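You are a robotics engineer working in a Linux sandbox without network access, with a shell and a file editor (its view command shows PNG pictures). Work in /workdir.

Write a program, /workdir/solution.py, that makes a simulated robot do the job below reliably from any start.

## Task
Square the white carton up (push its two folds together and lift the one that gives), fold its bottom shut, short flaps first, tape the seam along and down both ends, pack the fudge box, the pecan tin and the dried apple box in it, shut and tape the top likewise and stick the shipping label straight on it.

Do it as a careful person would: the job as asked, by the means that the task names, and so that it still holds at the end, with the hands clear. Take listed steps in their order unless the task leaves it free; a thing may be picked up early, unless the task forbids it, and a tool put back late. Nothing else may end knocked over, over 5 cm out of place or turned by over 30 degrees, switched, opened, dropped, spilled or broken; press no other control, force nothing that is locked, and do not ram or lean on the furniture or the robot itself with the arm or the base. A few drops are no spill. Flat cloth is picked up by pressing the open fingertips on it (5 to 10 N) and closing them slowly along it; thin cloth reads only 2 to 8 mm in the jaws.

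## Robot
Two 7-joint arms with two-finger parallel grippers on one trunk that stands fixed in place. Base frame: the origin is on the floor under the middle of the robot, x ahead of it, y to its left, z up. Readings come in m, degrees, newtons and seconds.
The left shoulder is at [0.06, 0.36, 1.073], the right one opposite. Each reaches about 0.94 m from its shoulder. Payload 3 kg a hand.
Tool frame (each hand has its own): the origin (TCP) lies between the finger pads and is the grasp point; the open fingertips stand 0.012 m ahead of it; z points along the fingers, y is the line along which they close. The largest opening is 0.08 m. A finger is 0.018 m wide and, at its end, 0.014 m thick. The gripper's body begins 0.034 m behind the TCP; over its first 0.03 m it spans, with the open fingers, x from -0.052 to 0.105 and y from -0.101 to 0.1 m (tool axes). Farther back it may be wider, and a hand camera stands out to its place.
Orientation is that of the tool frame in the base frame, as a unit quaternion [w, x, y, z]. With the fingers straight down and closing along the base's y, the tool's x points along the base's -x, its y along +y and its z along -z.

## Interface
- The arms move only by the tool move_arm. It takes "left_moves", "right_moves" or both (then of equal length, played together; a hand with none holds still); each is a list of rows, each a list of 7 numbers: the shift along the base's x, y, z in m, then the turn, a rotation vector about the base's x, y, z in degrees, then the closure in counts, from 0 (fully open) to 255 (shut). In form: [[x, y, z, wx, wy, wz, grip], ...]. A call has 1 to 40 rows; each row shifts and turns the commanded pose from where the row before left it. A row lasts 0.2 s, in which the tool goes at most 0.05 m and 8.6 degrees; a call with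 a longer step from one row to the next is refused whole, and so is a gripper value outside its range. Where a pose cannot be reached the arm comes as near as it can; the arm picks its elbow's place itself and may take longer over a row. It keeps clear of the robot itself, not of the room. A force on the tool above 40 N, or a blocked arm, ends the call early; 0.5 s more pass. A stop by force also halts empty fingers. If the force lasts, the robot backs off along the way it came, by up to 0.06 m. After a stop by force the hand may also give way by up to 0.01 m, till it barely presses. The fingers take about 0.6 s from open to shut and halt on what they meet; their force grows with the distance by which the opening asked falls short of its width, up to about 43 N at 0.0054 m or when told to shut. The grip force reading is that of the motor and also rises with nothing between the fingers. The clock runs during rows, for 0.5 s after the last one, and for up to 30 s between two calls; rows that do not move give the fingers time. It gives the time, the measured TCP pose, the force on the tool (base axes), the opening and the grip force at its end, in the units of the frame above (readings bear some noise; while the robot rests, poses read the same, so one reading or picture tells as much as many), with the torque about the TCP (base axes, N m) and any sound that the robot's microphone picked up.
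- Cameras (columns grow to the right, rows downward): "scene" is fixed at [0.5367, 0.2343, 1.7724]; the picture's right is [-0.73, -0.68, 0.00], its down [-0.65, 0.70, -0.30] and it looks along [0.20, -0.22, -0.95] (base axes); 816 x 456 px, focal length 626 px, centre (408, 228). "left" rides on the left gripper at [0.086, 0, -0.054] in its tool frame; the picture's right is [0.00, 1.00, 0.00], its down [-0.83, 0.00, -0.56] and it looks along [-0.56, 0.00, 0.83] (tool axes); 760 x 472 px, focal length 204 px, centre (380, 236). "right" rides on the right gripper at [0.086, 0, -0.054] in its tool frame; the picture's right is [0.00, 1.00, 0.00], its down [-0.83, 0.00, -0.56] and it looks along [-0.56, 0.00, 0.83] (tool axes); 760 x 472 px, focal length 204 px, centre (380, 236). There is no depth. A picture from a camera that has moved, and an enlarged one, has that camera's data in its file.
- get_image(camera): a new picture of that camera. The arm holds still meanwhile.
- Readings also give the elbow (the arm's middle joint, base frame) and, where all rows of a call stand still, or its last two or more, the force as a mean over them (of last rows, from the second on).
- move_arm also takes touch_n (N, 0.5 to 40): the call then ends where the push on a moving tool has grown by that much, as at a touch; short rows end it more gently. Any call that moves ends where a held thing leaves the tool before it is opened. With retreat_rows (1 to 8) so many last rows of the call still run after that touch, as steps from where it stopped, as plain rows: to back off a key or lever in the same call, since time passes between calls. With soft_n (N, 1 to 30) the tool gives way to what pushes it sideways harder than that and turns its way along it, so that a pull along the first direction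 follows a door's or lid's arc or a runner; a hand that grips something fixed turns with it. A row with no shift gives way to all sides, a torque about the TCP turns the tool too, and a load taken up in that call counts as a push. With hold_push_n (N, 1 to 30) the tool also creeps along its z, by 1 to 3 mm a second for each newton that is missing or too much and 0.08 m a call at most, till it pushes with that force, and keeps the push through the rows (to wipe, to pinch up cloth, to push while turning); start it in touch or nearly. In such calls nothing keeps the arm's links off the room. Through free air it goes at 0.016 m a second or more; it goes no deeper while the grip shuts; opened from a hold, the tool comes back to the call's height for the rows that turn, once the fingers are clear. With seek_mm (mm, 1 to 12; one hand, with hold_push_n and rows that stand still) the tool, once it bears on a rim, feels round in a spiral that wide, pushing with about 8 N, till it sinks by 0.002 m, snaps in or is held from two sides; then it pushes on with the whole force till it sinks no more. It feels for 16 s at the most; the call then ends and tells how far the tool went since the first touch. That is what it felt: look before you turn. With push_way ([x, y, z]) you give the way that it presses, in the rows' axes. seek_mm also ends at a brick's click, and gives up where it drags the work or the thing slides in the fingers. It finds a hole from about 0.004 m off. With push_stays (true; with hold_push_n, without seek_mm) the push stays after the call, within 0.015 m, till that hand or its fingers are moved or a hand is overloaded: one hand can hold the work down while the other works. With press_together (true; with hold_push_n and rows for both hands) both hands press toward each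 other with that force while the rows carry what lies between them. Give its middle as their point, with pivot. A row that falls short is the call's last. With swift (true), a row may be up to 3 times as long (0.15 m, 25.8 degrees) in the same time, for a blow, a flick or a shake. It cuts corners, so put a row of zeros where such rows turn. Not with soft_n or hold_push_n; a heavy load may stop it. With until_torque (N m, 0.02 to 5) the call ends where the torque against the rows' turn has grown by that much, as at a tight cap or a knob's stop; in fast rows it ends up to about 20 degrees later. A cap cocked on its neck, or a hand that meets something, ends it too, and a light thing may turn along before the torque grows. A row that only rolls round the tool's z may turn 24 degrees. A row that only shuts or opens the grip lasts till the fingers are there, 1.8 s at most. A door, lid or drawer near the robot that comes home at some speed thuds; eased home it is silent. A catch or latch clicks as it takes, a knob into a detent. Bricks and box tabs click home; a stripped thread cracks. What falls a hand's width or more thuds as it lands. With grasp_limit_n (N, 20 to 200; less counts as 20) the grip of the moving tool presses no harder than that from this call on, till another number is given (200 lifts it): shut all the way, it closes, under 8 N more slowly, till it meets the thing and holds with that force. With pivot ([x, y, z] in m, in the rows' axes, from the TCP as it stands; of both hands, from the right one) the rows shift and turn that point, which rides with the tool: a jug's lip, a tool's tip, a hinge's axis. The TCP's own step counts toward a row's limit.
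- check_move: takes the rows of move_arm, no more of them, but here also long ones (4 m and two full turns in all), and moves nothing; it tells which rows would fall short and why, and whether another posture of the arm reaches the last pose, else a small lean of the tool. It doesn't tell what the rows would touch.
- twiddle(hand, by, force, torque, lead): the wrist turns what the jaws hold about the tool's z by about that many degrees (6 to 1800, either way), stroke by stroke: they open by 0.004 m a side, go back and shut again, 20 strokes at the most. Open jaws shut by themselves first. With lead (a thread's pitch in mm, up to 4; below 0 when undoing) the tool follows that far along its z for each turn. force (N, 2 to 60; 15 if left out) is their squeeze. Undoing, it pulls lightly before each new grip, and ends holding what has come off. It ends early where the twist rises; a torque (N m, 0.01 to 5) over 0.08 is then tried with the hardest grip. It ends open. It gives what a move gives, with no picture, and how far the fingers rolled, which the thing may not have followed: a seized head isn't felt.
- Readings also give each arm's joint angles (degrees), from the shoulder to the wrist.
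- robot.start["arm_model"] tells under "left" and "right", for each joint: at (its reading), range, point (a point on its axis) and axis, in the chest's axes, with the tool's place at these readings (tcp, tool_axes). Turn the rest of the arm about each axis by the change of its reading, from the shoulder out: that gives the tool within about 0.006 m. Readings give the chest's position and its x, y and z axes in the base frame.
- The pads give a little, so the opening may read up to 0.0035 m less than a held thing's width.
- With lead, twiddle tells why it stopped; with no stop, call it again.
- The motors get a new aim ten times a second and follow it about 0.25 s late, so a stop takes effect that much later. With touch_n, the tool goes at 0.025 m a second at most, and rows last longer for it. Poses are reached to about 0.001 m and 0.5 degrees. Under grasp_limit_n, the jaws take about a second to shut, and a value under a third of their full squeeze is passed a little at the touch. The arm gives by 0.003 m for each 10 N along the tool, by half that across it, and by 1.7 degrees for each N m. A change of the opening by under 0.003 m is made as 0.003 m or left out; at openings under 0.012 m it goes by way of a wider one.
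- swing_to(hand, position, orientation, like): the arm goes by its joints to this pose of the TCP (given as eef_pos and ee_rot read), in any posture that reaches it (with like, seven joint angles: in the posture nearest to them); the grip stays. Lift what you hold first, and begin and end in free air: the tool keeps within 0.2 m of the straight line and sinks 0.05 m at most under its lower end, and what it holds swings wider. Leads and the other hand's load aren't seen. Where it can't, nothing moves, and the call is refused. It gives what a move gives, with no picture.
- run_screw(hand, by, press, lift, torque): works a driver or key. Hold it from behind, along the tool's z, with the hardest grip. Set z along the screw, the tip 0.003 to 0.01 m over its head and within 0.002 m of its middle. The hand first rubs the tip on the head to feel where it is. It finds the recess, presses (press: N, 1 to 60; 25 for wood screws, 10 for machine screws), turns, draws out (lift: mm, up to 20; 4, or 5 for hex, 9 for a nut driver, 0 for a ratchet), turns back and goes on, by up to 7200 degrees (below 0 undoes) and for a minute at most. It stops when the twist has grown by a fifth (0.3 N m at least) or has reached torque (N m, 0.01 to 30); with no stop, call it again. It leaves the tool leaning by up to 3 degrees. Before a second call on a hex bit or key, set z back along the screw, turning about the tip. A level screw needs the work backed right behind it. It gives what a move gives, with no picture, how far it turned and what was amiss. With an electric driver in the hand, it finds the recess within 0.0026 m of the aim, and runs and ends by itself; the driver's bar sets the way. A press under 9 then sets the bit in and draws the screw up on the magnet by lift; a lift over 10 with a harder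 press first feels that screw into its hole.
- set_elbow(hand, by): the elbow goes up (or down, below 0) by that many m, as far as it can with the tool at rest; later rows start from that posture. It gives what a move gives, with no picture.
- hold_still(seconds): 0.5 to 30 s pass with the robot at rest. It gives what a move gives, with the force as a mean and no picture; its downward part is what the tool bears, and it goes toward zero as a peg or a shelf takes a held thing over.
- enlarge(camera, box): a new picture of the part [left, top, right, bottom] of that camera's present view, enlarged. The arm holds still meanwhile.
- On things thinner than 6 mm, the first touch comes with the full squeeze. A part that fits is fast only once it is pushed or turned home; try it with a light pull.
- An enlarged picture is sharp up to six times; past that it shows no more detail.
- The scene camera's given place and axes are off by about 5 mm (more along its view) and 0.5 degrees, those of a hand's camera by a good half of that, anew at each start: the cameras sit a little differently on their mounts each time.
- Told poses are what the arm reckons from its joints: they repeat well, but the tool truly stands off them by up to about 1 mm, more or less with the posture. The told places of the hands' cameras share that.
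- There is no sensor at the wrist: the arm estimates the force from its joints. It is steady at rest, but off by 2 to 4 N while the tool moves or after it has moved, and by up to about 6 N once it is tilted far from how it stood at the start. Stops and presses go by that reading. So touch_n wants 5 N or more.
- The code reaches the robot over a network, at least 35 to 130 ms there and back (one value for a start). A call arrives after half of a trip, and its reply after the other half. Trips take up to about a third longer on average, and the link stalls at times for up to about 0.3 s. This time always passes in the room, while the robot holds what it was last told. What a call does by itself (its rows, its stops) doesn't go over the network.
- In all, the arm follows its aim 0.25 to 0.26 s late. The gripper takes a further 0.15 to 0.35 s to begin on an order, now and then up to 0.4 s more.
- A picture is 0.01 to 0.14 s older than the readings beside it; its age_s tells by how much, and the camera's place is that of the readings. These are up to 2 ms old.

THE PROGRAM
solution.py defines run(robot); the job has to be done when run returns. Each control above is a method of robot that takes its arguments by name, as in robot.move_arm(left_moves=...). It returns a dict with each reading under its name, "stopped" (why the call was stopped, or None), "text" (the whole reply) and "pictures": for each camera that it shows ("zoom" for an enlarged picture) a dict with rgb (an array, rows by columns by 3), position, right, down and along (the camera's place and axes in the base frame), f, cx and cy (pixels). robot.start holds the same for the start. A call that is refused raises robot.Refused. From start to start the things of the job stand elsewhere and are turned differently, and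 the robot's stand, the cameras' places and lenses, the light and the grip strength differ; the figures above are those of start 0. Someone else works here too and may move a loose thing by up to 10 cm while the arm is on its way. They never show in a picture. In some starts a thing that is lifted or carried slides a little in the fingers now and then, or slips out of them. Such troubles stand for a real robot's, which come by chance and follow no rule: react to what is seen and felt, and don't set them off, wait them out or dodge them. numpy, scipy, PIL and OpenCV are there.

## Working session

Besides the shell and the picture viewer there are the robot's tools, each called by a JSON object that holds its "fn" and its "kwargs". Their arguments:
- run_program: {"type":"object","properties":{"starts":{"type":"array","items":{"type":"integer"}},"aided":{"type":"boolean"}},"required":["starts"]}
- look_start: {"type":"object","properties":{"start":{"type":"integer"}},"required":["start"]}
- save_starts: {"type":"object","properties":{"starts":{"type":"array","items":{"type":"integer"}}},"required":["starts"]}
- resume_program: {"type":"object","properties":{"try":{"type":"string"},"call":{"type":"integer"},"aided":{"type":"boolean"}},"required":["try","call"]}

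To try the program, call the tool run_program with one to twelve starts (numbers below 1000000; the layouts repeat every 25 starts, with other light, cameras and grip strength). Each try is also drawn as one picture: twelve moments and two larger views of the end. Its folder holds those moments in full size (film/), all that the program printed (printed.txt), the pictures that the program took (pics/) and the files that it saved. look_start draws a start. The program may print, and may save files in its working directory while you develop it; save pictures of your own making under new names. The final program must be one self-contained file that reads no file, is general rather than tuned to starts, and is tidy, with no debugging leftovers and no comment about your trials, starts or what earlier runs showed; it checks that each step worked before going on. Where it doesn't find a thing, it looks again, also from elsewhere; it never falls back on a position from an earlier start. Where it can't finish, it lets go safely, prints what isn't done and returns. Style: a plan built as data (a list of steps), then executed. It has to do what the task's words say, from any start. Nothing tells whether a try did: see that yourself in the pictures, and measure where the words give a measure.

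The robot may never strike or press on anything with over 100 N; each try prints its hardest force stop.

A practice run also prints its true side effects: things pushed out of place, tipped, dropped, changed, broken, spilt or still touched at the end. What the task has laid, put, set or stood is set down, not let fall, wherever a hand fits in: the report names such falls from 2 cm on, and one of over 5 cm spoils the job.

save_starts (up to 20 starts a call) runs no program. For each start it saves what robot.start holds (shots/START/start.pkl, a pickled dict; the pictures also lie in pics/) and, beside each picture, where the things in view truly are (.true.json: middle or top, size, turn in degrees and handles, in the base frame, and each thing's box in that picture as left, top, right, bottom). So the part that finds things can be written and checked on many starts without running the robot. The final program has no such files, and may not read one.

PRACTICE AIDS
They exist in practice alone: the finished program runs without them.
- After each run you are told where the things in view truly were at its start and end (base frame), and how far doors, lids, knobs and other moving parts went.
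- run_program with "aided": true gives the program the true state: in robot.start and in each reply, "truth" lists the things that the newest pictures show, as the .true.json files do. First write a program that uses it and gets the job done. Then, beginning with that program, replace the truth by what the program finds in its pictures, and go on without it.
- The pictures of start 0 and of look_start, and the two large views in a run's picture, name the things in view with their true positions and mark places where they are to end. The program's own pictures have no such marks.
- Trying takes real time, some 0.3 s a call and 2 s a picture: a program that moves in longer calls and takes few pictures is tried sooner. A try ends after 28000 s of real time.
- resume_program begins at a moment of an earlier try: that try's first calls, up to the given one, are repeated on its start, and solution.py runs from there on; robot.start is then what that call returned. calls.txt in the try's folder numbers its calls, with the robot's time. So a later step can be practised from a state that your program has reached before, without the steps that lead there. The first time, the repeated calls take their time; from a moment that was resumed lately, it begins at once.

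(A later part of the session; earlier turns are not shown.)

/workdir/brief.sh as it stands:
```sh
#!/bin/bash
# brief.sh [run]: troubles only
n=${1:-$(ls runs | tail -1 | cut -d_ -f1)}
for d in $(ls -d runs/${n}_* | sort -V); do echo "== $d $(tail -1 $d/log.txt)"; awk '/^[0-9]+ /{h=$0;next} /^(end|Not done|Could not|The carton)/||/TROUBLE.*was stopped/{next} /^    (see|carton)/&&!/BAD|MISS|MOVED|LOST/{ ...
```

```bash
cd /workdir && cat src/d_hand.py
```

```text
# ---------------------------------------------------------------- getting about, looking, and moving loose things

Hold = namedtuple("Hold", "name hand grasp")
NOWHERE = np.empty((0, 3))


class Handling:
    """What the steps of the job have in common."""

    def __init__(self, robot):
        self.rig = Rig(robot)
        self.scene = Scene(self.rig)
        self.station = self.gun_home = self.held = None
        self.lost, self.outcomes, self.views = set(), [], {}

    def travel(self, place, goals, height=0.28, then=None, direct=False):
        """Take the hands to their goals over the top of everything."""
        paths = {hand: over(place.inverse.pose(self.rig.aim[hand]), goal, height) for hand, goal in goals.items()}
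        self.rig.fly(place, paths, then, direct)

    def go_home(self, *hands):
        """Take the hands to where they overlook the carton, elbows out."""
        rig = self.rig
        goals = {hand: self.station.pose(HOME[hand]) for hand in hands}
        goals = {hand: goal for hand, goal in goals.items() if np.linalg.norm(goal.p - rig.aim[hand].p) > 0.002}
        if goals:
            self.travel(BASE, goals, 0.2)
        for hand, goal in goals.items():
            rig.settle(hand, rig.arms[hand].solve(goal, ELBOW_OUT, 60, keep_elbow=True)[0])

    def make_way(self, hand, pose):
        """Take the other hand aside if this one is to come near its half of the table."""
        if hand * self.station.local(pose.p)[1] < 0.1:
            self.travel(BASE, {-hand: SURVEY[-hand].moved((-0.15, -0.2 * hand, 0))})

    def lookouts(self):
        """Ever more pictures of the table, from one place after another."""
        views = []
        if self.station:
            self.travel(self.station, PEERING)
            views += self.scene.look(*HANDS)
        for shift in (0, (0.05, -0.08, 0), (-0.05, 0.1, 0.05)):
            self.travel(BASE, {hand: pose.moved(shift) for hand, pose in SURVEY.items()})
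            views += self.scene.look(*HANDS)
            yield views

    def observe(self, *guesses, hands=HANDS):
        """Look at the carton with free hands and tell how it is, starting from guesses."""
        scene = self.scene
        self.go_home(*hands)
        views = scene.look(*hands)
        if not scene.seek_carton(views, guesses or [scene.carton, *self.outcomes]):
            self.lost.add(CARTON)
            raise Trouble("the carton is not where it should be")
        self.views, self.outcomes = dict(zip(hands, views)), []
        return scene.carton

    # -------- after a mishap

    def let_go(self):
        """Set down what is held and take both hands off the work."""
        rig = self.rig
        for _ in range(3):
            if self.held:
                with suppress(Trouble):
                    rig.grip([self.held.hand], 0)
                    self.set_down(self.scene.things[self.held.name].place)
        if self.held:
            self.lose()
        for hand in HANDS:
            with suppress(Trouble):
                rig.grip([hand], min(OPEN, rig.opening(hand) + 0.02))
                if rig.aim[hand].p[2] < 0.27:
                    rig.move(BASE, {hand: [rig.aim[hand].backed(0.045)]}, 0.015)
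            with suppress(Trouble):
                rig.shift(hand, max(0, 0.3 - rig.aim[hand].p[2]) * Z)

    def lose(self):
        self.lost.add(self.held.name)
        self.held = None

    def recover(self):
        """See how the carton is now, and find what has been lost."""
        scene = self.scene
        if CARTON in self.lost:
            self.search(CARTON, scene.seek_lost_carton)
        elif self.station:
            self.observe()
        for name in list(self.lost):
            self.search(name, partial(scene.seek, name, lost=True))

    def search(self, name, seek):
        if not any(map(seek, self.lookouts())):
            raise Trouble(f"the {name} is not to be found")
        self.lost.remove(name)
        self.observe()

    def sight(self, name, *hands):
        """Look at a thing where it is thought to be and tell how it lies."""
        if not self.scene.seek(name, self.scene.look(*hands)):
            self.lost.add(name)
            raise Trouble(f"the {name} is not where it should be")
        return self.scene.things[name]

    # -------- choosing grasps and places

    def feasible(self, hand, pose, chart):
        """Whether the hand can take a pose near the table, whose heights the chart gives."""
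        return clears(pose, chart) and self.rig.arms[hand].reaches(pose)

    def holds(self, thing, neat):
        """The feasible ways to take a thing, best first. A neat one serves for packing it or taping with it."""
        teams, barred = [[LEFT], [RIGHT]] if thing.name == GUN else [[RIGHT, LEFT]], 0
        if neat and thing.name == GUN:
            teams = [[LEFT]] if self.station.local(thing.pose(GUN_GRASP).p)[1] > 0.1 else []
        elif neat:
            barred = ON_FLAPS * footprint(self.station.point(block((-0.135, 0.135), (-0.2, 0.2), [0])))
            teams = [[hand for hand in teams[0] if self.rig.arms[hand].slack(self.station.pose(packing(0.03 * hand, 0.2, 0))) > 0.008]]
        charts = [np.maximum(self.scene.heights([thing.name], margin), barred) for margin in (0.015, 0.005)[not neat:]]
        return (Hold(thing.name, hand, grasp) for hands, chart, grasp in product(teams, charts, grasps(thing, neat)) for hand in hands
                if self.feasible(hand, thing.pose(grasp), chart))

    def onward(self, hold, neat, spot):
        """The poses that follow the hover over a thing, which is to be used or set down at the spot."""
        thing = self.scene.things[hold.name]
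        pose = thing.pose(hold.grasp)
        if neat and hold.name == GUN:
            return [pose, passing()[0] if thing.stance else self.station.pose(poising(self.scene.carton.rim))]
        return [pose, *over(pose, spot.pose(hold.grasp), 0.1)] if spot else [pose]

    def choose_hold(self, name, neat=False, spot=None):
        """The best way to take a thing that the arm can go through with, if there is one."""
        rig, chart = self.rig, self.scene.heights(but=[name], margin=0)
        for hold in islice(self.holds(self.scene.things[name], neat), 30):
            then = self.onward(hold, neat, spot)
            if ((not spot or self.feasible(hold.hand, then[-1], chart))
                    and rig.route(hold.hand, over(rig.aim[hold.hand], hovering(then[0])), then)[1] < EASY):
                return hold
        return None

    def free_spot(self, hold, room):
        """The nearest place out of the way where a thing can be set down and taken again neatly, or failing that, taken in any way."""
        (name, hand, grasp), scene, rig = hold, self.scene, self.rig
        thing, arm, room = scene.things[name], rig.arms[hand], [self.station.point(WORK_ROOM), room]
        if name != GUN:
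            room.append(hand_points(scene.things[GUN].pose(GUN_GRASP)))
        limit, inland = cv2.erode(ceiling(np.vstack(room)), np.ones((5, 5))), depth(scene.table) > 0.02
        chart, crowded = (scene.heights(but=[name], margin=margin) for margin in (0.01, 0.01 if name == GUN else 0.04))
        spots = [Place(x, y, thing.yaw + turn) for x, y, _ in GRID[::4, ::4][(inland & (crowded == 0) & (limit > 0))[::4, ::4]]
                 for turn in (range(-180, 180, 20) if name == GUN else range(-90, 91, 30))]
        roof = thing.resting(BASE).roof()
        makeshift = None
        for spot in sorted(spots, key=lambda spot: spot.distance(thing) + 0.001 * abs(spot.yaw - thing.yaw)):
            top, pose = spot.point(roof), spot.pose(grasp)
            if (arm.slack(pose) > 0 and cells(inland, top).mean() > 0.93 and not cells(crowded, top).any() and not pokes(top, limit)
                    and self.feasible(hand, pose, chart) and rig.route(hand, [hovering(pose)], [pose], direct=True)[1] < EASY):
                if any(self.handy(later, spot) for later in self.holds(thing.resting(spot), neat=True)):
                    return spot
                if not makeshift and spot.distance(arm.shoulder) < 0.72 and spot.distance(thing) + 0.001 * abs(spot.yaw - thing.yaw) > 0.08:
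                    makeshift = spot
        if not makeshift:
            raise Trouble(f"there is no room for the {name}")
        return makeshift

    def handy(self, hold, spot):
        """Whether the hold is well within reach when the thing lies at the spot, and turned to suit the wrist."""
        arm, pose = self.rig.arms[hold.hand], spot.pose(hold.grasp)
        twist = wrap(bearing(pose.R[:, 0]) - bearing(pose.p - arm.shoulder))
        return arm.slack(pose) > 0.02 and (-85 < twist < -40 if hold.name == GUN else abs(twist - 30 * hold.hand) < 45)

    # -------- taking and setting down

    def approach(self, name, neat=False, spot=None):
        """Come down close over a thing that is seen to lie still, and tell how to take it."""
        rig, things = self.rig, self.scene.things
        for _ in range(4):
            thing, hold = things[name], self.choose_hold(name, neat, spot)
            if not hold:
                raise Trouble(f"the {name} can't be reached")
            then = self.onward(hold, neat, spot)
            self.make_way(hold.hand, then[0])
            self.travel(BASE, {hold.hand: hovering(then[0])}, then={hold.hand: then})
            if self.lies_still(thing, hold.hand):
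                rig.move(things[name], {hold.hand: [hold.grasp.backed(0.025).moved(0.01 * Z)] * 3}, 0.02)
                if self.scene.confirms(name, self.scene.look(hold.hand)):
                    return hold
        raise Trouble(f"the {name} does not stay in its place")

    def lies_still(self, thing, hand):
        seen = self.sight(thing.name, *HANDS if thing.askew else [hand])
        turn = wrap(seen.yaw - thing.yaw, thing.period)
        if seen.stance == thing.stance:
            self.scene.things[thing.name] = seen.turned_to(thing.yaw + turn)
        return seen.stance == thing.stance and seen.place.distance(thing) < 0.012 and abs(turn) < 12

    def check_held(self):
        name, hand, _ = self.held
        if self.rig.opening(hand) < 0.012:
            self.lose()
            raise Trouble(f"the {name} is not in the hand")

    def take(self, hold, neat=True):
        (name, hand, grasp), rig = hold, self.rig
        thing = self.scene.things[name]
        if name == GUN:
            self.gun_home = self.gun_home or thing.place
        rig.move(thing, {hand: [grasp.backed(0.025), grasp]}, 0.007)
        self.held = hold
        rig.grip([hand], 0, grasp_limit_n=200 if name == GUN else 20)
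        self.check_held()
        if neat and abs(rig.opening(hand) - (np.ptp(HANDLE[:, 1]) if name == GUN else thing.size[1])) > 0.015:
            self.lose()
            raise Trouble(f"the {name} is askew in the hand")
        rig.shift(hand, 0.02 * Z, 0.01)

    def carry(self, goal, then=()):
        """Take what is held to a pose of the hand, as low as the things on the way allow."""
        (name, hand, grasp), start = self.held, self.rig.aim[self.held.hand]
        roof, chart = self.scene.things[name].resting(BASE).roof(), self.scene.heights(but=[name], margin=0.02)
        bulk = np.vstack([(np.vstack([roof, roof * (1, 1, 0)]) - grasp.p) @ grasp.R, HAND_POINTS])

        def clear(height):
            ends = [pose.moved(max(0, height - pose.p[2]) * Z) for pose in (start, goal)]
            points = np.vstack([bulk @ pose.R.T + pose.p for pose in ends[:1] + between(*ends)])
            return (points[:, 2] > cells(chart, points) + 0.025).all()

        self.travel(BASE, {hand: goal.jaws(0)}, next(filter(clear, sweep(0.05, 0.5, 0.01)), 0.5), {hand: then}, direct=name == GUN)
        self.check_held()

    def set_down(self, spot):
        self.check_held()
        (name, hand, grasp), rig = self.held, self.rig
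        self.carry(spot.pose(grasp.moved(0.02 * Z)))
        rig.move(spot, {hand: [grasp.jaws(0).moved(0.0015 * Z)]}, 0.005)
        rig.grip([hand], grasp.w)
        self.held, self.scene.things[name] = None, self.scene.things[name].resting(spot)
        rig.move(spot, {hand: [grasp.moved(0.03 * Z), grasp.moved(0.11 * Z)]}, 0.03)

    def transfer(self, name, room=NOWHERE, spot=None):
        """Move a thing to the spot, or else to a handy place outside the room."""
        hold = self.approach(name, spot=spot)
        spot = spot or self.free_spot(hold, room)
        self.take(hold, neat=False)
        self.set_down(spot)
        self.go_home(hold.hand)
        self.go_home(*HANDS)

    def make_handy(self, name, room=NOWHERE):
        """See to it that a thing lies outside the room and can be taken neatly."""
        for _ in range(3):
            if not pokes(self.scene.things[name].roof(), ceiling(room)) and self.choose_hold(name, neat=True):
                return
            self.uncover(name, room)
            self.transfer(name, room)

    def uncover(self, name, room):
        """If a thing can't be taken, part it from its neighbours."""
        scene, thing = self.scene, self.scene.things[name]
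        around = thing.place.point(lattice(((-0.12, 0.12), (-0.12, 0.12), (0, 0)), 0.015))
        beside = pokes(scene.carton.place.point(LID), ceiling(around)) and not scene.carton.lying and not scene.carton.holds(thing)
        if beside and not self.choose_hold(name):
            self.slide(self.place_off(thing))
        for other in sorted((scene.things[other] for other in LOOSE if other != name), key=thing.place.distance):
            if (thing.place.distance(other) < 0.2 and not scene.carton.holds(other)
                    and not self.choose_hold(name) and self.choose_hold(other.name)):
                self.transfer(other.name, np.vstack([room, around]))
        if name == GUN and not self.choose_hold(name):
            self.draw_gun_out()

    # -------- shifting the carton

    def pinch(self, *hands):
        self.rig.grip(hands, 0, grasp_limit_n=200)
        if not all(0.0015 < self.rig.opening(hand) < 0.007 for hand in hands):
            raise Trouble("the flap is not between the fingers")

    def place_off(self, thing):
        """The place farthest from the thing that the carton can be slid to."""
        carton, chart = self.scene.carton, self.scene.heights(but=[CARTON, *self.scene.contents()], margin=0)
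        bare = (chart == 0) & (depth(self.scene.table) > 0.01)
        places = [carton.place.shifted(x, y) for x, y, _ in lattice(((-0.03, 0.09), (-0.15, 0.15), (0, 0)), 0.03)]
        return max((place for place in places
                    if all(cells(bare, carton.place.toward(place, part).point(LID)).all() for part in (0.5, 1))
                    and all(self.feasible(side, place.pose(sliding(side, carton, 0.03, 70)), chart) for side in HANDS)),
                   key=thing.place.distance, default=carton.place)

    def slide(self, goal):
        """Take the standing carton between both hands and slide it to the goal."""
        rig, carton, start = self.rig, self.scene.carton, self.scene.carton.place
        way, chart = [start.toward(goal, part) for part in sweep(0, 1, 0.2)], self.scene.heights(but=[CARTON, *self.scene.contents()])
        tilts = both(lambda side: next((tilt for tilt in (79, 70) if all(
            clears(place.pose(sliding(side, carton, 0.02, tilt)), chart, 0.015) for place in way)), 60))

        def poses(*gaps_and_lifts):
            return both(lambda side: [sliding(side, carton, gap, tilts[side]).moved(lift * Z) for gap, lift in gaps_and_lifts])

        steps, held = ((0.04, 0.07), (0.03, 0.02), (0.01, 0)), poses((-0.007, 0.004))
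        self.outcomes = [carton.at(goal)]
        rig.fly(start, poses(steps[0]), poses(*steps), direct=True)
        rig.move(start, poses(*steps), 0.02)
        rig.move(start, poses((0, 0), (-0.007, 0)), 0.004)
        if carton.spread:
            self.pinch(*HANDS)
        rig.move(BASE, both(lambda side: [place.pose(held[side][0]) for place in way]), 0.012)
        rig.move(goal, poses((-0.007, 0), (0, 0)), 0.004)
        rig.grip(HANDS, rig.aim[LEFT].w)
        rig.move(goal, poses(*steps[::-1]), 0.02)
        self.observe(carton.at(goal))

    def centre(self):
        """See to it that the standing carton is at the station."""
        for _ in range(2):
            carton = self.scene.carton
            if self.station.distance(carton) > 0.025 or abs(carton.yaw - self.station.yaw) > 8:
                self.slide(self.station)

    # -------- righting a fallen gun

    def shove_gun(self, choices):
        """Each choice is where the gun would come to lie and the strokes that take it there. Make one that leaves it room."""
        rig, scene = self.rig, self.scene
        chart, whole = scene.heights(but=[GUN], margin=0.005), scene.heights(margin=0)
        leeway = np.minimum(depth((chart == 0) & scene.table), 0.01)
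        for _, strokes in sorted(choices, key=lambda choice: -cells(leeway, choice[0]).sum()):
            for stroke, hand in product(strokes, HANDS):
                if (clears(stroke[0], whole) and all(self.feasible(hand, pose, chart) for pose in stroke)
                        and rig.route(hand, over(rig.aim[hand], stroke[0]), stroke)[1] < EASY):
                    self.make_way(hand, stroke[0])
                    self.travel(BASE, {hand: stroke[0].moved(0.04 * Z)}, then={hand: stroke})
                    self.lost.add(GUN)
                    rig.move(BASE, {hand: stroke}, 0.007)
                    self.recover()
                    return
        raise Trouble("the tape gun can't be got at")

    def tip_gun_over(self):
        """Tip the gun from its edge onto a side, the proper one if there is room."""
        gun = self.scene.things[GUN]
        parts, proper = gun.resting(BASE).solids(), sin(GUN_RESTS[gun.stance][0])
        marks = [middle for middle in (part.mean(axis=0) for part in parts) if middle[2] > 0.1] + [0.095 * Z]
        self.shove_gun([(gun.place.point(np.vstack(parts) @ rot(X, 90 * side) + 0.04 * side * Y),
                         [[gun.place.pose(Pose(mark + side * y * Y, rot(Z, turn) @ reaching(tilt), 0)) for y in (-0.06, 0.75 * mark[2] - 0.04)]
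                          for mark, tilt, turn in product(marks, (20, 40, 60, 80), range(0, 360, 30))]) for side in (proper, -proper)])

    def draw_gun_out(self):
        """Press on the gun's roll and slide it toward the robot."""
        gun = self.scene.things[GUN]
        place = Place(gun.x, gun.y, bearing(gun[:2] - self.rig.arms[LEFT].shoulder[:2]))
        presses = [place.pose(tip_at(vec(-0.02, 0, gun.lift + 0.047), reaching(tilt), 0, 0.02)) for tilt in (0, 7, 14, 21)]
        shifts = [rot(Z, place.yaw + turn) @ vec(-0.11, 0, 0) for turn in sorted(range(-80, 81, 20), key=abs)]
        self.shove_gun([(gun.roof() + shift, [[press.moved(0.03 * Z), press, press.moved(shift)] for press in presses]) for shift in shifts])

    def roll_gun_over(self):
        """Hold the gun up, and let the right hand roll it round by the end of its handle."""
        rig, gun = self.rig, self.scene.things[GUN]
        left, turn = passing()[0], [passing(roll)[1] for roll in sweep(0, -180, 30)]
        self.make_way(LEFT, left)
        self.take(self.approach(GUN, neat=True))
        self.carry(left)
        self.travel(BASE, {RIGHT: turn[0].backed(0.045).jaws(0.06)}, then={RIGHT: turn})
        rig.move(BASE, {RIGHT: [turn[0].jaws(0.06)]}, 0.015)
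        self.lost.add(GUN)
        self.hand_over(LEFT, 0.07)
        rig.move(BASE, {RIGHT: turn})
        rig.move(BASE, {LEFT: [left.jaws(0.06)]}, 0.015)
        self.hand_over(RIGHT, 0.045)
        self.make_way(LEFT, left)
        self.held, self.scene.things[GUN] = Hold(GUN, LEFT, GUN_GRASP), gun._replace(stance=0)
        self.set_down(gun.place.shifted(0, -2 * GUN_GRASP.p[1]))
        self.recover()

    def hand_over(self, giver, distance):
        rig = self.rig
        rig.grip([-giver], 0, grasp_limit_n=200)
        if rig.opening(-giver) < 0.015:
            raise Trouble("the tape gun is not in the other hand")
        rig.grip([giver], 0.06)
        rig.move(BASE, {giver: [rig.aim[giver].backed(distance)]}, 0.02)

    def ready_gun(self):
        """See to it that the gun lies on its proper side, handy and out of the way."""
        for _ in range(3):
            if self.scene.things[GUN].stance > 1:
                self.tip_gun_over()
                continue
            self.make_handy(GUN, self.station.point(WORK_ROOM))
            if not self.scene.things[GUN].stance:
                return
            self.roll_gun_over()
        raise Trouble("the tape gun does not lie on its proper side")
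```

```bash
cd /workdir && cp -r src dev/src_071 && W=150 ./brief.sh 071 | wc && W=150 ./brief.sh 071 | grep -v DROP | tail -150
```

```text
    198    2329   12220
    see 271 tape gun [2 -51 0] BAD [0. 0. 0. 1.] MOVED [56 14] -0 LOST? c[0.779 0.53  0.767] size[0.307 0.125 0.058]
   ! 274 650s mo take:1391<transfer:1427 |l p[784 583 61] w61.3 F[-2 0 0] q[-27 61 14 65 -4 58 -96] stopped in row 6 (left hand): the force on the too
== runs/071_start1002 end @201 415s
6 drill @130 283s
7 after @143 306s
    see 155 tape gun MISSED BAD  MOVED [255 -223] -89 LOST? c[0.896 0.569 0.767] size[0.307 0.125 0.058]
   TROUBLE 158 Trouble('the tape gun is not to be found')
    see 175 tape gun MISSED BAD  MOVED [255 -223] -89 LOST? c[0.896 0.569 0.767] size[0.307 0.125 0.058]
    see 194 tape gun MISSED BAD  MOVED [255 -223] -89 LOST? c[0.896 0.569 0.767] size[0.307 0.125 0.058]
== runs/071_start1003 end @214 365s
1 make room @3 3s
    see 24 dried apple box [0 -0 -0]   MOVED [18 80] -12
6 drill @117 247s
7 after @132 271s
    see 141 tape gun [3 -1 -1]  [0. 0. 0. 0.] MOVED [-57 -126] -54 LOST? c[0.716 0.553 0.769] size[0.307 0.125 0.058]
8 drill @144 292s
9 after @157 312s
   TROUBLE 172 Trouble('the tape gun is not to be found')
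== runs/071_start1006 end @241 515s
6 drill @154 349s
7 after @168 371s
    see 177 tape gun [1 2 0]  [0. 0. 0. 0.] MOVED [-90 -82] -49 LOST? c[0.695 0.616 0.769] size[0.307 0.125 0.058]
8 drill @180 391s
9 after @193 412s
    see 202 tape gun [2 -53 0] BAD [-0.001  0.     0.     1.   ] MOVED [85 -196] -72 LOST? c[0.8   0.445 0.767] size[0.307 0.125 0.058]
    see 207 tape gun [1 -51 -0] BAD [-0.001  0.     0.     1.   ] MOVED [30 -49] 0 LOST? c[0.803 0.441 0.767] size[0.307 0.125 0.058]
   ! 210 447s mo take:1391<transfer:1427 |l p[854 450 67] w60.1 F[-2 -1 5] q[-37 72 51 69 -77 52 -123] stopped in row 6 (left hand): the force on the 
9 after @218 462s
    see 220 tape gun [-0 -54 -1] BAD [-0.001  0.     0.     1.   ] MOVED [34 -51] 0 LOST? c[0.812 0.436 0.767] size[0.307 0.125 0.058]
   ! 223 478s mo take:1391<transfer:1427 |l p[865 441 67] w60.1 F[-2 -2 6] q[-34 73 50 66 -75 52 -125] stopped in row 6 (left hand): the force on the 
9 after @231 492s
    see 233 tape gun [-1 -52 0] BAD [-0.001  0.     0.     1.   ] MOVED [32 -51] -0 LOST? c[0.82  0.432 0.767] size[0.307 0.125 0.058]
   ! 236 508s mo take:1391<transfer:1427 |l p[874 441 67] w60.2 F[-2 0 8] q[-32 74 48 62 -72 51 -127] stopped in row 6 (left hand): the force on the t
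== runs/071_start1010 end @164 363s
6 drill @87 181s
7 after @101 206s
    see 117 tape gun [2 -53 -1] BAD [0. 0. 0. 1.] MOVED [26 -57] -1 LOST? c[1.023 0.364 0.767] size[0.307 0.125 0.058]
   TROUBLE 121 Trouble('the tape gun is not in the hand')
7 after @138 299s
    see 142 tape gun [2 -51 0] BAD [0. 0. 0. 1.] MOVED [28 -46] -0 LOST? c[1.028 0.364 0.767] size[0.307 0.125 0.058]
   ! 143 316s mo approach:1368<transfer:1425 |l p[930 249 109] w59.8 F[-0 0 3] q[-15 76 41 54 -51 27 -171] stopped in row 8 (left hand): the arm was b
7 after @151 330s
    see 155 tape gun [3 -52 -0] BAD [0. 0. 0. 1.] MOVED [30 -41] -0 LOST? c[1.028 0.364 0.767] size[0.307 0.125 0.058]
   TROUBLE 159 Trouble('the tape gun is not in the hand')
== runs/071_start1012 end @167 287s
6 drill @95 206s
7 after @109 232s
   TROUBLE 125 Trouble('the tape gun is not to be found')
== runs/071_start1014 end @284 622s
6 drill @108 234s
7 after @121 255s
    see 149 tape gun [1 -50 0] BAD [0. 0. 0. 1.] MOVED [50 -16] -1 LOST? c[0.806 0.325 0.767] size[0.307 0.125 0.058]
    see 162 tape gun [-2 -50 0] BAD [0. 0. 0. 1.] MOVED [47 24] -0 LOST? c[0.796 0.461 0.767] size[0.307 0.125 0.058]
    see 193 tape gun [-3 -1 -1]  [0. 0. 0. 0.] LOST? c[0.829 0.472 0.769] size[0.307 0.125 0.058]
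8 drill @208 458s
9 after @223 483s
    see 239 tape gun MISSED BAD  MOVED [50 -40] -2 LOST? c[0.959 0.353 0.767] size[0.307 0.125 0.058]
   TROUBLE 239 Trouble('the tape gun is not where it should be')
9 after @256 558s
    see 259 tape gun MISSED BAD  MOVED [50 -38] -3 LOST? c[0.975 0.348 0.767] size[0.307 0.125 0.058]
   TROUBLE 259 Trouble('the tape gun is not where it should be')
9 after @276 605s
    see 279 tape gun MISSED BAD  MOVED [47 -42] -3 LOST? c[0.992 0.34  0.767] size[0.307 0.125 0.058]
   TROUBLE 279 Trouble('the tape gun is not where it should be')
== runs/071_start1015 end @284 664s
4 fold the bottom's short flaps @73 177s
    carton 85 [ 0.655  0.17  -2.045] [87 -1 -1 92 92]  err [-3 -0 1 -0 1 -30 -2 -2] [0.39 0.01 0.08] BAD
6 drill @108 243s
7 after @122 268s
    see 132 tape gun [2 -49 1] BAD [0. 0. 0. 1.] MOVED [-84 6] 35 LOST? c[0.767 0.432 0.767] size[0.307 0.125 0.058]
    see 137 tape gun [3 -50 0] BAD [0. 0. 0. 1.] MOVED [-3 49] -1 LOST? c[0.767 0.432 0.767] size[0.307 0.125 0.058]
    see 150 tape gun [-2 -51 0] BAD [0. 0. 0. 1.] MOVED [32 42] -0 LOST? c[0.742 0.498 0.767] size[0.307 0.125 0.058]
    see 181 tape gun [-3 2 -1]  [0. 0. 0. 0.] LOST? c[0.767 0.517 0.769] size[0.307 0.125 0.058]
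8 drill @196 427s
9 after @209 449s
    see 225 tape gun [5 -48 2] BAD [ 0.    1.75 -3.5   1.  ] MOVED [21 -57] -2 LOST? c[0.863 0.365 0.767] size[0.307 0.125 0.058]
    see 228 tape gun [6 -47 2] BAD [ 0.003  0.875 -3.5    1.   ] MOVED [21 -53] -2 LOST? c[0.867 0.359 0.768] size[0.307 0.125 0.058]
   ! 231 522s mo take:1391<transfer:1427 |l p[916 356 73] w59.8 F[-0 1 2] q[-15 77 34 45 -34 45 -153] stopped in row 6 (left hand): the force on the t
9 after @239 535s
    see 252 tape gun MISSED BAD  MOVED [32 -66] -5 LOST? c[0.884 0.335 0.767] size[0.307 0.125 0.058]
   TROUBLE 252 Trouble('the tape gun is not where it should be')
    see 269 tape gun [-0 -55 1] BAD [-0.003  1.75  -5.25   1.   ] MOVED [39 -80] -8 LOST? c[0.893 0.319 0.767] size[0.307 0.125 0.058]
9 after @272 622s
    see 276 tape gun [2 -52 -1] BAD [-0.013  0.     0.     1.   ] MOVED [14 -60] 3 LOST? c[0.896 0.317 0.767] size[0.307 0.125 0.058]
   ! 279 657s mo take:1391<transfer:1427 |l p[774 230 66] w59.8 F[-2 -1 8] q[-5 56 26 76 -43 60 -44] stopped in row 6 (left hand): the force on the to
== runs/071_start1017 end @324 775s
6 drill @87 196s
7 after @100 220s
    see 109 tape gun MISSED BAD  MOVED [97 -216] -106 LOST? c[0.75  0.488 0.767] size[0.307 0.125 0.058]
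    see 112 tape gun [0 -54 -2] BAD [ 0.    1.75 -5.25  1.  ] MOVED [101 -216] -104 LOST? c[0.752 0.488 0.767] size[0.307 0.125 0.058]
    see 118 tape gun [1 -54 -2] BAD [-0.013  5.25   0.     1.   ] MOVED [52 -27] 5 LOST? c[0.755 0.488 0.767] size[0.307 0.125 0.058]
   ! 121 275s mo take:1391<transfer:1427 |l p[733 340 71] w60.5 F[0 3 4] q[-21 73 50 54 -48 99 8] stopped in row 5 (left hand): the force on the tool 
7 after @131 287s
    see 134 tape gun MISSED BAD  MOVED [55 -16] 8 LOST? c[0.758 0.496 0.767] size[0.307 0.125 0.058]
   TROUBLE 134 Trouble('the tape gun is not where it should be')
    see 148 tape gun [-3 -54 -1] BAD [-0.001  1.75  -3.5    1.   ] MOVED [55 -16] 8 LOST? c[0.758 0.496 0.767] size[0.307 0.125 0.058]
7 after @151 322s
    see 154 tape gun [-0 -53 -1] BAD [ 0.004 -2.625 -4.375  1.   ] MOVED [48 -24] 1 LOST? c[0.758 0.496 0.767] size[0.307 0.125 0.058]
    see 168 tape gun [-0 -52 -0] BAD [0. 0. 0. 1.] MOVED [41 29] -0 LOST? c[0.649 0.579 0.767] size[0.307 0.125 0.058]
    see 198 tape gun [-0 -0 -0]  [0. 0. 0. 0.] LOST? c[0.682 0.598 0.769] size[0.307 0.125 0.058]
8 drill @213 465s
9 after @227 485s
    see 236 tape gun [1 1 1]  [0. 0. 0. 0.] MOVED [-41 -81] -45 LOST? c[0.636 0.538 0.769] size[0.307 0.125 0.058]
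10 drill @251 538s
11 after @264 559s
    see 273 tape gun [0 -50 -1] BAD [0. 0. 0. 1.] MOVED [-32 -214] 161 LOST? c[0.662 0.374 0.768] size[0.307 0.125 0.058]
    see 278 tape gun [5 -51 1] BAD [0. 0. 0. 1.] MOVED [-41 -28] 1 LOST? c[0.662 0.374 0.768] size[0.307 0.125 0.058]
   TROUBLE 282 Trouble('the tape gun is not in the hand')
    see 296 tape gun [0 -53 -2] BAD [0. 0. 0. 1.] MOVED [20 7] -14 LOST? c[0.722 0.402 0.767] size[0.307 0.125 0.058]
11 after @299 662s
    see 301 tape gun [4 -53 -0] BAD [0. 0. 0. 1.] MOVED [-55 -24] 1 LOST? c[0.715 0.397 0.767] size[0.307 0.125 0.058]
   ! 304 707s mo take:1391<transfer:1427 |l p[622 514 67] w59.8 F[-2 1 4] q[-86 69 69 122 -94 51 -124] stopped in row 6 (left hand): the force on the 
11 after @312 721s
    see 314 tape gun [5 -54 -0] BAD [0. 0. 0. 1.] MOVED [-56 -36] -5 LOST? c[0.708 0.379 0.767] size[0.307 0.125 0.058]
    see 316 tape gun [3 -50 0] BAD [0. 0. 0. 1.] MOVED [-50 -18] -1 LOST? c[0.706 0.378 0.767] size[0.307 0.125 0.058]
   ! 319 769s mo take:1391<transfer:1427 |l p[620 502 63] w59.8 F[-1 0 1] q[-84 67 68 122 -94 49 -127] stopped in row 6 (left hand): the force on the 
== runs/071_start1020 end @188 380s
6 drill @116 283s
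7 after @130 308s
   TROUBLE 146 Trouble('the tape gun is not to be found')
== runs/071_start1021 end @311 582s
6 drill @118 245s
7 after @132 267s
    see 141 tape gun [-1 2 -0]  [0. 0. 0. 0.] MOVED [53 -109] -98 LOST? c[0.801 0.531 0.769] size[0.307 0.125 0.058]
8 drill @156 318s
9 after @170 337s
    see 179 tape gun [2 -2 -2]  [0. 0. 0. 0.] MOVED [2 -24] -21 LOST? c[0.79  0.512 0.769] size[0.307 0.125 0.058]
10 drill @183 356s
11 after @197 376s
    see 206 tape gun [2 2 0]  [0. 0. 0. 0.] MOVED [-47 -56] -21 LOST? c[0.755 0.459 0.769] size[0.307 0.125 0.058]
12 drill @222 425s
13 after @235 444s
    carton 238 [0.65  0.128 1.534] [87 44 44 89 89]  err [1 -1 -0 -0 -2 -0 1 -42] [0.74 0.02 0.02] BAD
    see 254 tape gun [-2 -53 0] BAD [ 0.004 -6.125 -5.25   1.   ] MOVED [48 -33] 0 LOST? c[0.905 0.297 0.768] size[0.307 0.125 0.058]
   TROUBLE 258 Trouble('the tape gun is not in the hand')
13 after @278 530s
    see 282 tape gun MISSED BAD  MOVED [47 -29] 2 LOST? c[0.912 0.279 0.767] size[0.307 0.125 0.058]
   TROUBLE 282 Trouble('the tape gun is not where it should be')
13 after @302 568s
    see 306 tape gun MISSED BAD  MOVED [46 -24] 1 LOST? c[0.92  0.279 0.767] size[0.307 0.125 0.058]
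   TROUBLE 306 Trouble('the tape gun is not where it should be')
== runs/071_start1023 end @129 249s
6 drill @86 181s
7 after @100 206s
   TROUBLE 113 Trouble("the tape gun can't be got at")
7 after @119 241s
   TROUBLE 119 Trouble("the tape gun can't be got at")
7 after @125 245s
   TROUBLE 125 Trouble("the tape gun can't be got at")
10:55:16
```

```bash
cd /workdir && cat src/c_poses.py
```

```text
# ---------------------------------------------------------------- hand poses, in the frames of the things

SURVEY = {LEFT: Pose(vec(0.66, 0.52, 0.42), lean(LEFT, 34), OPEN), RIGHT: Pose(vec(0.66, -0.2, 0.42), lean(RIGHT, 34), OPEN)}
HOME = {LEFT: Pose(vec(0.05, 0.25, 0.3), lean(LEFT, 65), OPEN), RIGHT: Pose(vec(-0.07, -0.25, 0.3), lean(RIGHT, 65), OPEN)}
PEERING = {side: Pose(vec(0, side * 0.18, 0.3), lean(side, 40), OPEN) for side in HANDS}
SQUARE = 72
FOLD = (LENGTH + WIDTH) / 2
# While the carton rises: its shear, the squeeze, and the lean and height of the left hand.
RISE = np.array([(2, 0.009, 15, 0.003), (7, 0.009, 15, 0.003), (10, 0.008, 15, 0.003), (16, 0.005, 19, 0.005),
                 (25, 0.004, 25, 0.007), (40, 0.003, 35, 0.0125), (55, 0.002, 45, 0.022), (70, 0.002, 55, 0.03),
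                 (80, 0.001, 62, 0.035), (90, 0.0005, 62, 0.035)])
DRAGGING = tip_at(vec(0, -0.025, 0.005), lean(LEFT, 0), 0, 0.07)
GUN_GRASP = Pose(vec(-0.084, -0.0256, 0.035), reaching(30), 0.06)
LABEL_LINE = -0.028
PACKING_TILT = 12
# Where along the carton each of the goods had best lie, and where the hand fits in, upright or dipped sideways.
PACKING_ORDER = {FUDGE: -0.05, TIN: 0.04, APPLE: -0.05}
SLOTS = [(y, 0) for y in sweep(-0.05, 0.05, 0.01)] + [(side * y, side * 20) for side in HANDS for y in (0.037, 0.046, 0.055)]


def both(path):
    return {side: path(side) for side in HANDS}


def gun_grasps(gun, neat):
    """Poses for taking the gun as it lies on either side at the origin, best first: by the handle, then by the roller."""
    mirror = vec(1, cos(GUN_RESTS[gun.stance][0]), 1)
    if neat:
        return [GUN_GRASP._replace(p=GUN_GRASP.p * mirror)]
    return [Pose(GUN_GRASP.p * mirror + offset * X, rot(X, roll) @ rot(Z, turn) @ reaching(tilt), 0.06) for roll in (0, 12, -12)
            for offset in (0.004, -0.03, -0.07) for turn, tilt in ((180, -8), (180, 20), (0, 30), (0, 5))] + [
        Pose(ROLLER * mirror + 0.016 * Z, rot(Z, turn) @ reaching(tilt), 0.06) for tilt in (15, 35, 50) for turn in range(-90, 271, 20)]


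def grasps(thing, neat):
    """Poses for taking a thing that rests at the origin, best first. Jaws that close askew turn it to their line."""
    if thing.name == GUN:
        return gun_grasps(thing, neat)
    length, width, height = thing.size
    spare = max(0, length - width) / 2
    slants = [(0, 0, PACKING_TILT, 0)] if neat else [
        *product((0, 28, -28), (0, 12, -12, 22, -22, 30, -30), (PACKING_TILT, 0, 25, 38, -12, 50), sorted({0, -spare, spare}, key=abs)),
        *product((40, -40, 47, -47), (0, 12, -12), (50, 60), [-spare])]
    turns = sorted(range(0, 360, max(15, thing.period)), key=lambda turn: abs(wrap(thing.yaw + turn + 20)))
    return [Pose(vec(offset, 0, height - (0 if neat else 0.005)), rot(Z, skew) @ rot(X, roll) @ reaching(tilt),
                 OPEN if skew else min(width + 0.022, OPEN)).turned(rot(Z, turn)) for skew, roll, tilt, offset in slants for turn in turns]


def hovering(pose):
    return pose.moved(0.11 * Z).jaws(OPEN)


def packing(y, z, dip):
    return Pose(vec(-0.012, y, z), rot(X, dip) @ reaching(PACKING_TILT), 0)


def squaring(shear, slide, gap=0):
    """Both hands at the folds of a rising carton, in the frame it had when flat."""
    squeeze, tilt, height = (np.interp(shear, RISE[:, 0], column) for column in RISE.T[1:])
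    slid = slide * max(0, 1 - cos(shear) / cos(40))
    inset = (height * cos(shear) / sin(shear) if shear > 30 else 0) - BOARD * sin(shear)
    foot = FOLD - slid - inset - squeeze + gap
    head = FOLD - LENGTH - slid - WIDTH * cos(shear) - BOARD * sin(shear) + squeeze - gap
    return {LEFT: tip_at(vec(0, foot, height), lean(LEFT, tilt), PAD, 0.03),
            RIGHT: tip_at(vec(0, head, 0.0035 + 0.146 * sin(shear)), lean(RIGHT, 20), PAD, 0.03)}


def locking(angle, gap=0):
    """The shut left fingers as they fold in the near short flap of the squared, lying carton."""
    along, normal = vec(-cos(angle), -sin(angle), 0), vec(-sin(angle), cos(angle), 0)
    R = rot(Z, max(15, (angle - 30) * 0.62)) @ lean(LEFT, 72)
    corners = block((-PAD, PAD), (-FINGER, FINGER), [0]) @ R.T
    point = vec(-0.0455, LENGTH / 2, 0.095) + 0.06 * along + normal * (BOARD + gap - (corners @ normal).min())
    return tip_at(point, R, 0, 0)


def lifting(rim, angle, opening, lift=0):
    """The left hand on the upper flap of a lying carton that is turned up by the angle."""
    half = (rim + FLAP) / 2
    pinch = Pose(vec(SIDE - BOARD / 2, 0.06, half - 0.011), lean(LEFT, 40), opening).turned(rot(Y, angle - 90))
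    return pinch.moved(Z * (SIDE * cos(angle) + half * sin(angle) + lift))


def clasping(side, angle, squeeze, lift=0):
    """A hand on an end wall of the carton that is turned from its flaps onto its side by the angle."""
    point = rot(Y, angle) @ vec(-0.05, side * (END - squeeze), 0.06) + Z * (SIDE * sin(angle) + 0.09 * cos(angle) + lift)
    roll = rot(Y, angle - 75)
    return tip_at(point + PAD * roll @ Z, roll @ lean(side, 81), PAD, 0.02)


def pushing_in(side, rim, angle, gap=0):
    """Fingertips on the outside of a short flap."""
    along, normal = vec(0, -side * sin(angle), cos(angle)), vec(0, side * cos(angle), sin(angle))
    R = lean(side, 70)
    gap += BOARD + max(0, -2 * PAD * R[:, 0] @ normal)
    point = vec(0, side * LENGTH / 2, rim - 0.003) + along * np.interp(angle, (-65, 0), (0.056, 0.036)) + gap * normal
    return tip_at(point, R, -PAD, 0.05)


def pushing_out(side, rim, angle, gap=0):
    """Fingertips on the inside of a short flap that is folded out by the angle."""
    along, normal = vec(0, side * sin(angle), cos(angle)), vec(0, -side * cos(angle), sin(angle))
    point = vec(0, side * LENGTH / 2, rim - 0.005) + 0.058 * along + normal * (gap + 0.006 * cos(min(90, 3 * angle)))
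    return tip_at(point, lean(side, 20), -PAD, 0.04)


def bridging(rim, y, z):
    """The open left hand, with a finger over each short flap."""
    return tip_at(vec(0.005, y, rim + z), rot(Z, 180) @ reaching(18), -PAD, OPEN)


def pinching(side, carton, angle, opening, tilt, out=0):
    """The left hand on the end of the far long flap, or the right one on that of the near one."""
    hinge = vec(side * WIDTH / 2, side * (0.096 + out - WIDTH / 2 * cos(carton.shear)), carton.rim + 0.0005)
    return Pose(vec(side * BOARD / 2, 0, 0.058), lean(side, tilt), opening).turned(rot(Y, -side * angle)).moved(hinge)


def holding(rim, z, opening, out=0):
    """The right hand over the end of the seam, with a finger on each long flap."""
    return tip_at(vec(0, -0.085 - out, rim + z), lean(RIGHT, 55), -PAD, opening)


def backing(carton, z, gap=0.003):
    """The right fingertips behind the end wall."""
    return Place(0, -END - gap, carton.shear - 90).pose(tip_at((carton.rim + z) * Z, lean(RIGHT, 55), PAD, 0.07))


def sliding(side, carton, gap, tilt=79):
    """A hand on a long flap of the spread carton, or on an end wall of another; it has hold where the gap is below zero."""
    if carton.spread:
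        return pinching(side, carton, carton.far if side == LEFT else carton.near, 0.04 * (gap >= 0), 72, max(0, gap))
    return tip_at(vec(0, side * (END + gap), carton.rim - 0.014), lean(side, tilt), PAD, 0.06)


def nudging(rim, half, offset, side, angle, gap=0, lift=0):
    """Shut fingers against a wall near its corner, for turning the carton on the spot."""
    R = lean(LEFT, 25) if side == LEFT else rot(Z, -30) @ lean(RIGHT, 35)
    normal = side * rot(Z, angle) @ X
    along = np.cross(Z, normal)
    tips = block((-PAD, PAD), (-FINGER, FINGER), (-0.008, TIP)) @ R.T
    point = normal * (half + gap - (tips @ normal).min()) + along * (offset - tips.mean(0) @ along)
    return Pose(point + Z * (rim + lift - 0.022 - tips[:, 2].min()), R, 0)


def rolling(y, z, slant):
    """The hand that has the gun's roller at (0, y, z) and its handle slanted to the left from upright."""
    axes = np.column_stack([vec(0, -sin(slant), -cos(slant)), vec(0, -cos(slant), sin(slant)), -X])
    return GUN_GRASP.jaws(0).moved(-ROLLER).turned(axes).moved(vec(0, y, z))


def poising(rim):
    """The hand with the gun beside the carton, turned to where the elbow can swing freely."""
    return Place(0.02, 0.19, -25).pose(rolling(0, rim + 0.06, 44))


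def passing(roll=0):
    """The left hand as it holds the gun up, and the right one at the handle's end, rolled round it."""
    left = Place(0.67, -0.18, -30).pose(rolling(0, 0.11, 10))
    axes = left.R @ GUN_GRASP.R.T
    end = vec(HANDLE[0, 0] + 0.008, *HANDLE.mean(axis=0)[1:])
    return left, Pose(left.p + axes @ (end - GUN_GRASP.p), axes @ rot(X, roll) @ reaching(90), 0)


def nipping(x, z, opening=0, pitch=42):
    """Jaws above one another that point along x and down by the pitch."""
    return Pose(vec(x, 0, z), reaching(90 - pitch) @ rot(Z, 90), opening)


def peeling(x, z, opening=0):
    """The jaws at the free edge of the label on its feeder, shifted by x and z."""
    return nipping(LABEL[0, 0] + x, LABEL[0, 2] + z, opening)


def sticking(y, z, opening=0, pitch=35):
    """The right hand with the label, over the near half of the lid."""
    return nipping(y, ON_BOTTOM + z, opening, pitch).turned(rot(Z, 90)).moved(LABEL_LINE * X)


def dabbing(y, z, opening=0.04):
    """The left fingertips over the label on the lid."""
    return tip_at(vec(LABEL_LINE, y, ON_BOTTOM + z), lean(LEFT, 40), -PAD, opening)


def clears(pose, chart, margin=0.003):
    """Whether the hand stays above the heights of the chart."""
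    points = hand_points(pose)
    return (points[:, 2] > cells(chart, points) + margin).all()


def ceiling(points):
    """A chart of how high a thing may stand without meeting the points."""
    chart = np.ones(GRID.shape[:2], np.float32)
    np.minimum.at(chart.reshape(-1), cells(np.arange(chart.size).reshape(chart.shape), points), points[:, 2])
    return cv2.erode(chart, np.ones((5, 5)))


def pokes(points, limit):
    """Whether any of the points stands higher than the chart allows."""
    return (cells(limit, points) < points[..., 2] + 0.003).any(axis=-1)


LID = lattice(((-SIDE, SIDE), (-END, END), (ON_BOTTOM, ON_BOTTOM)), 0.015)
# How low the carton and the hands come around the place where it is worked on.
WORK_ROOM = np.vstack([[rot(Z, turn) @ (0.133, 0, 0) for turn in range(0, 360, 6)]] + [lattice((xs, ys, (z, z)), 0.015) for xs, ys, z in [
    ((-0.1, 0.1), (-0.12, 0.12), 0.0),
    ((-0.12, 0.12), (-0.12, 0.12), 0.06),
    ((-0.1, 0.1), (-0.19, 0.19), 0.05),
    ((-0.08, 0.08), (-0.21, 0.21), 0.015),
    ((-0.06, 0.08), (-0.26, 0.26), 0.067),
    ((-0.12, -0.06), (-0.26, 0.26), 0.045),
    ((-0.24, -0.14), (-0.22, -0.12), 0.03),
    ((0.14, 0.22), (0.12, 0.22), 0.05),
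]])
```

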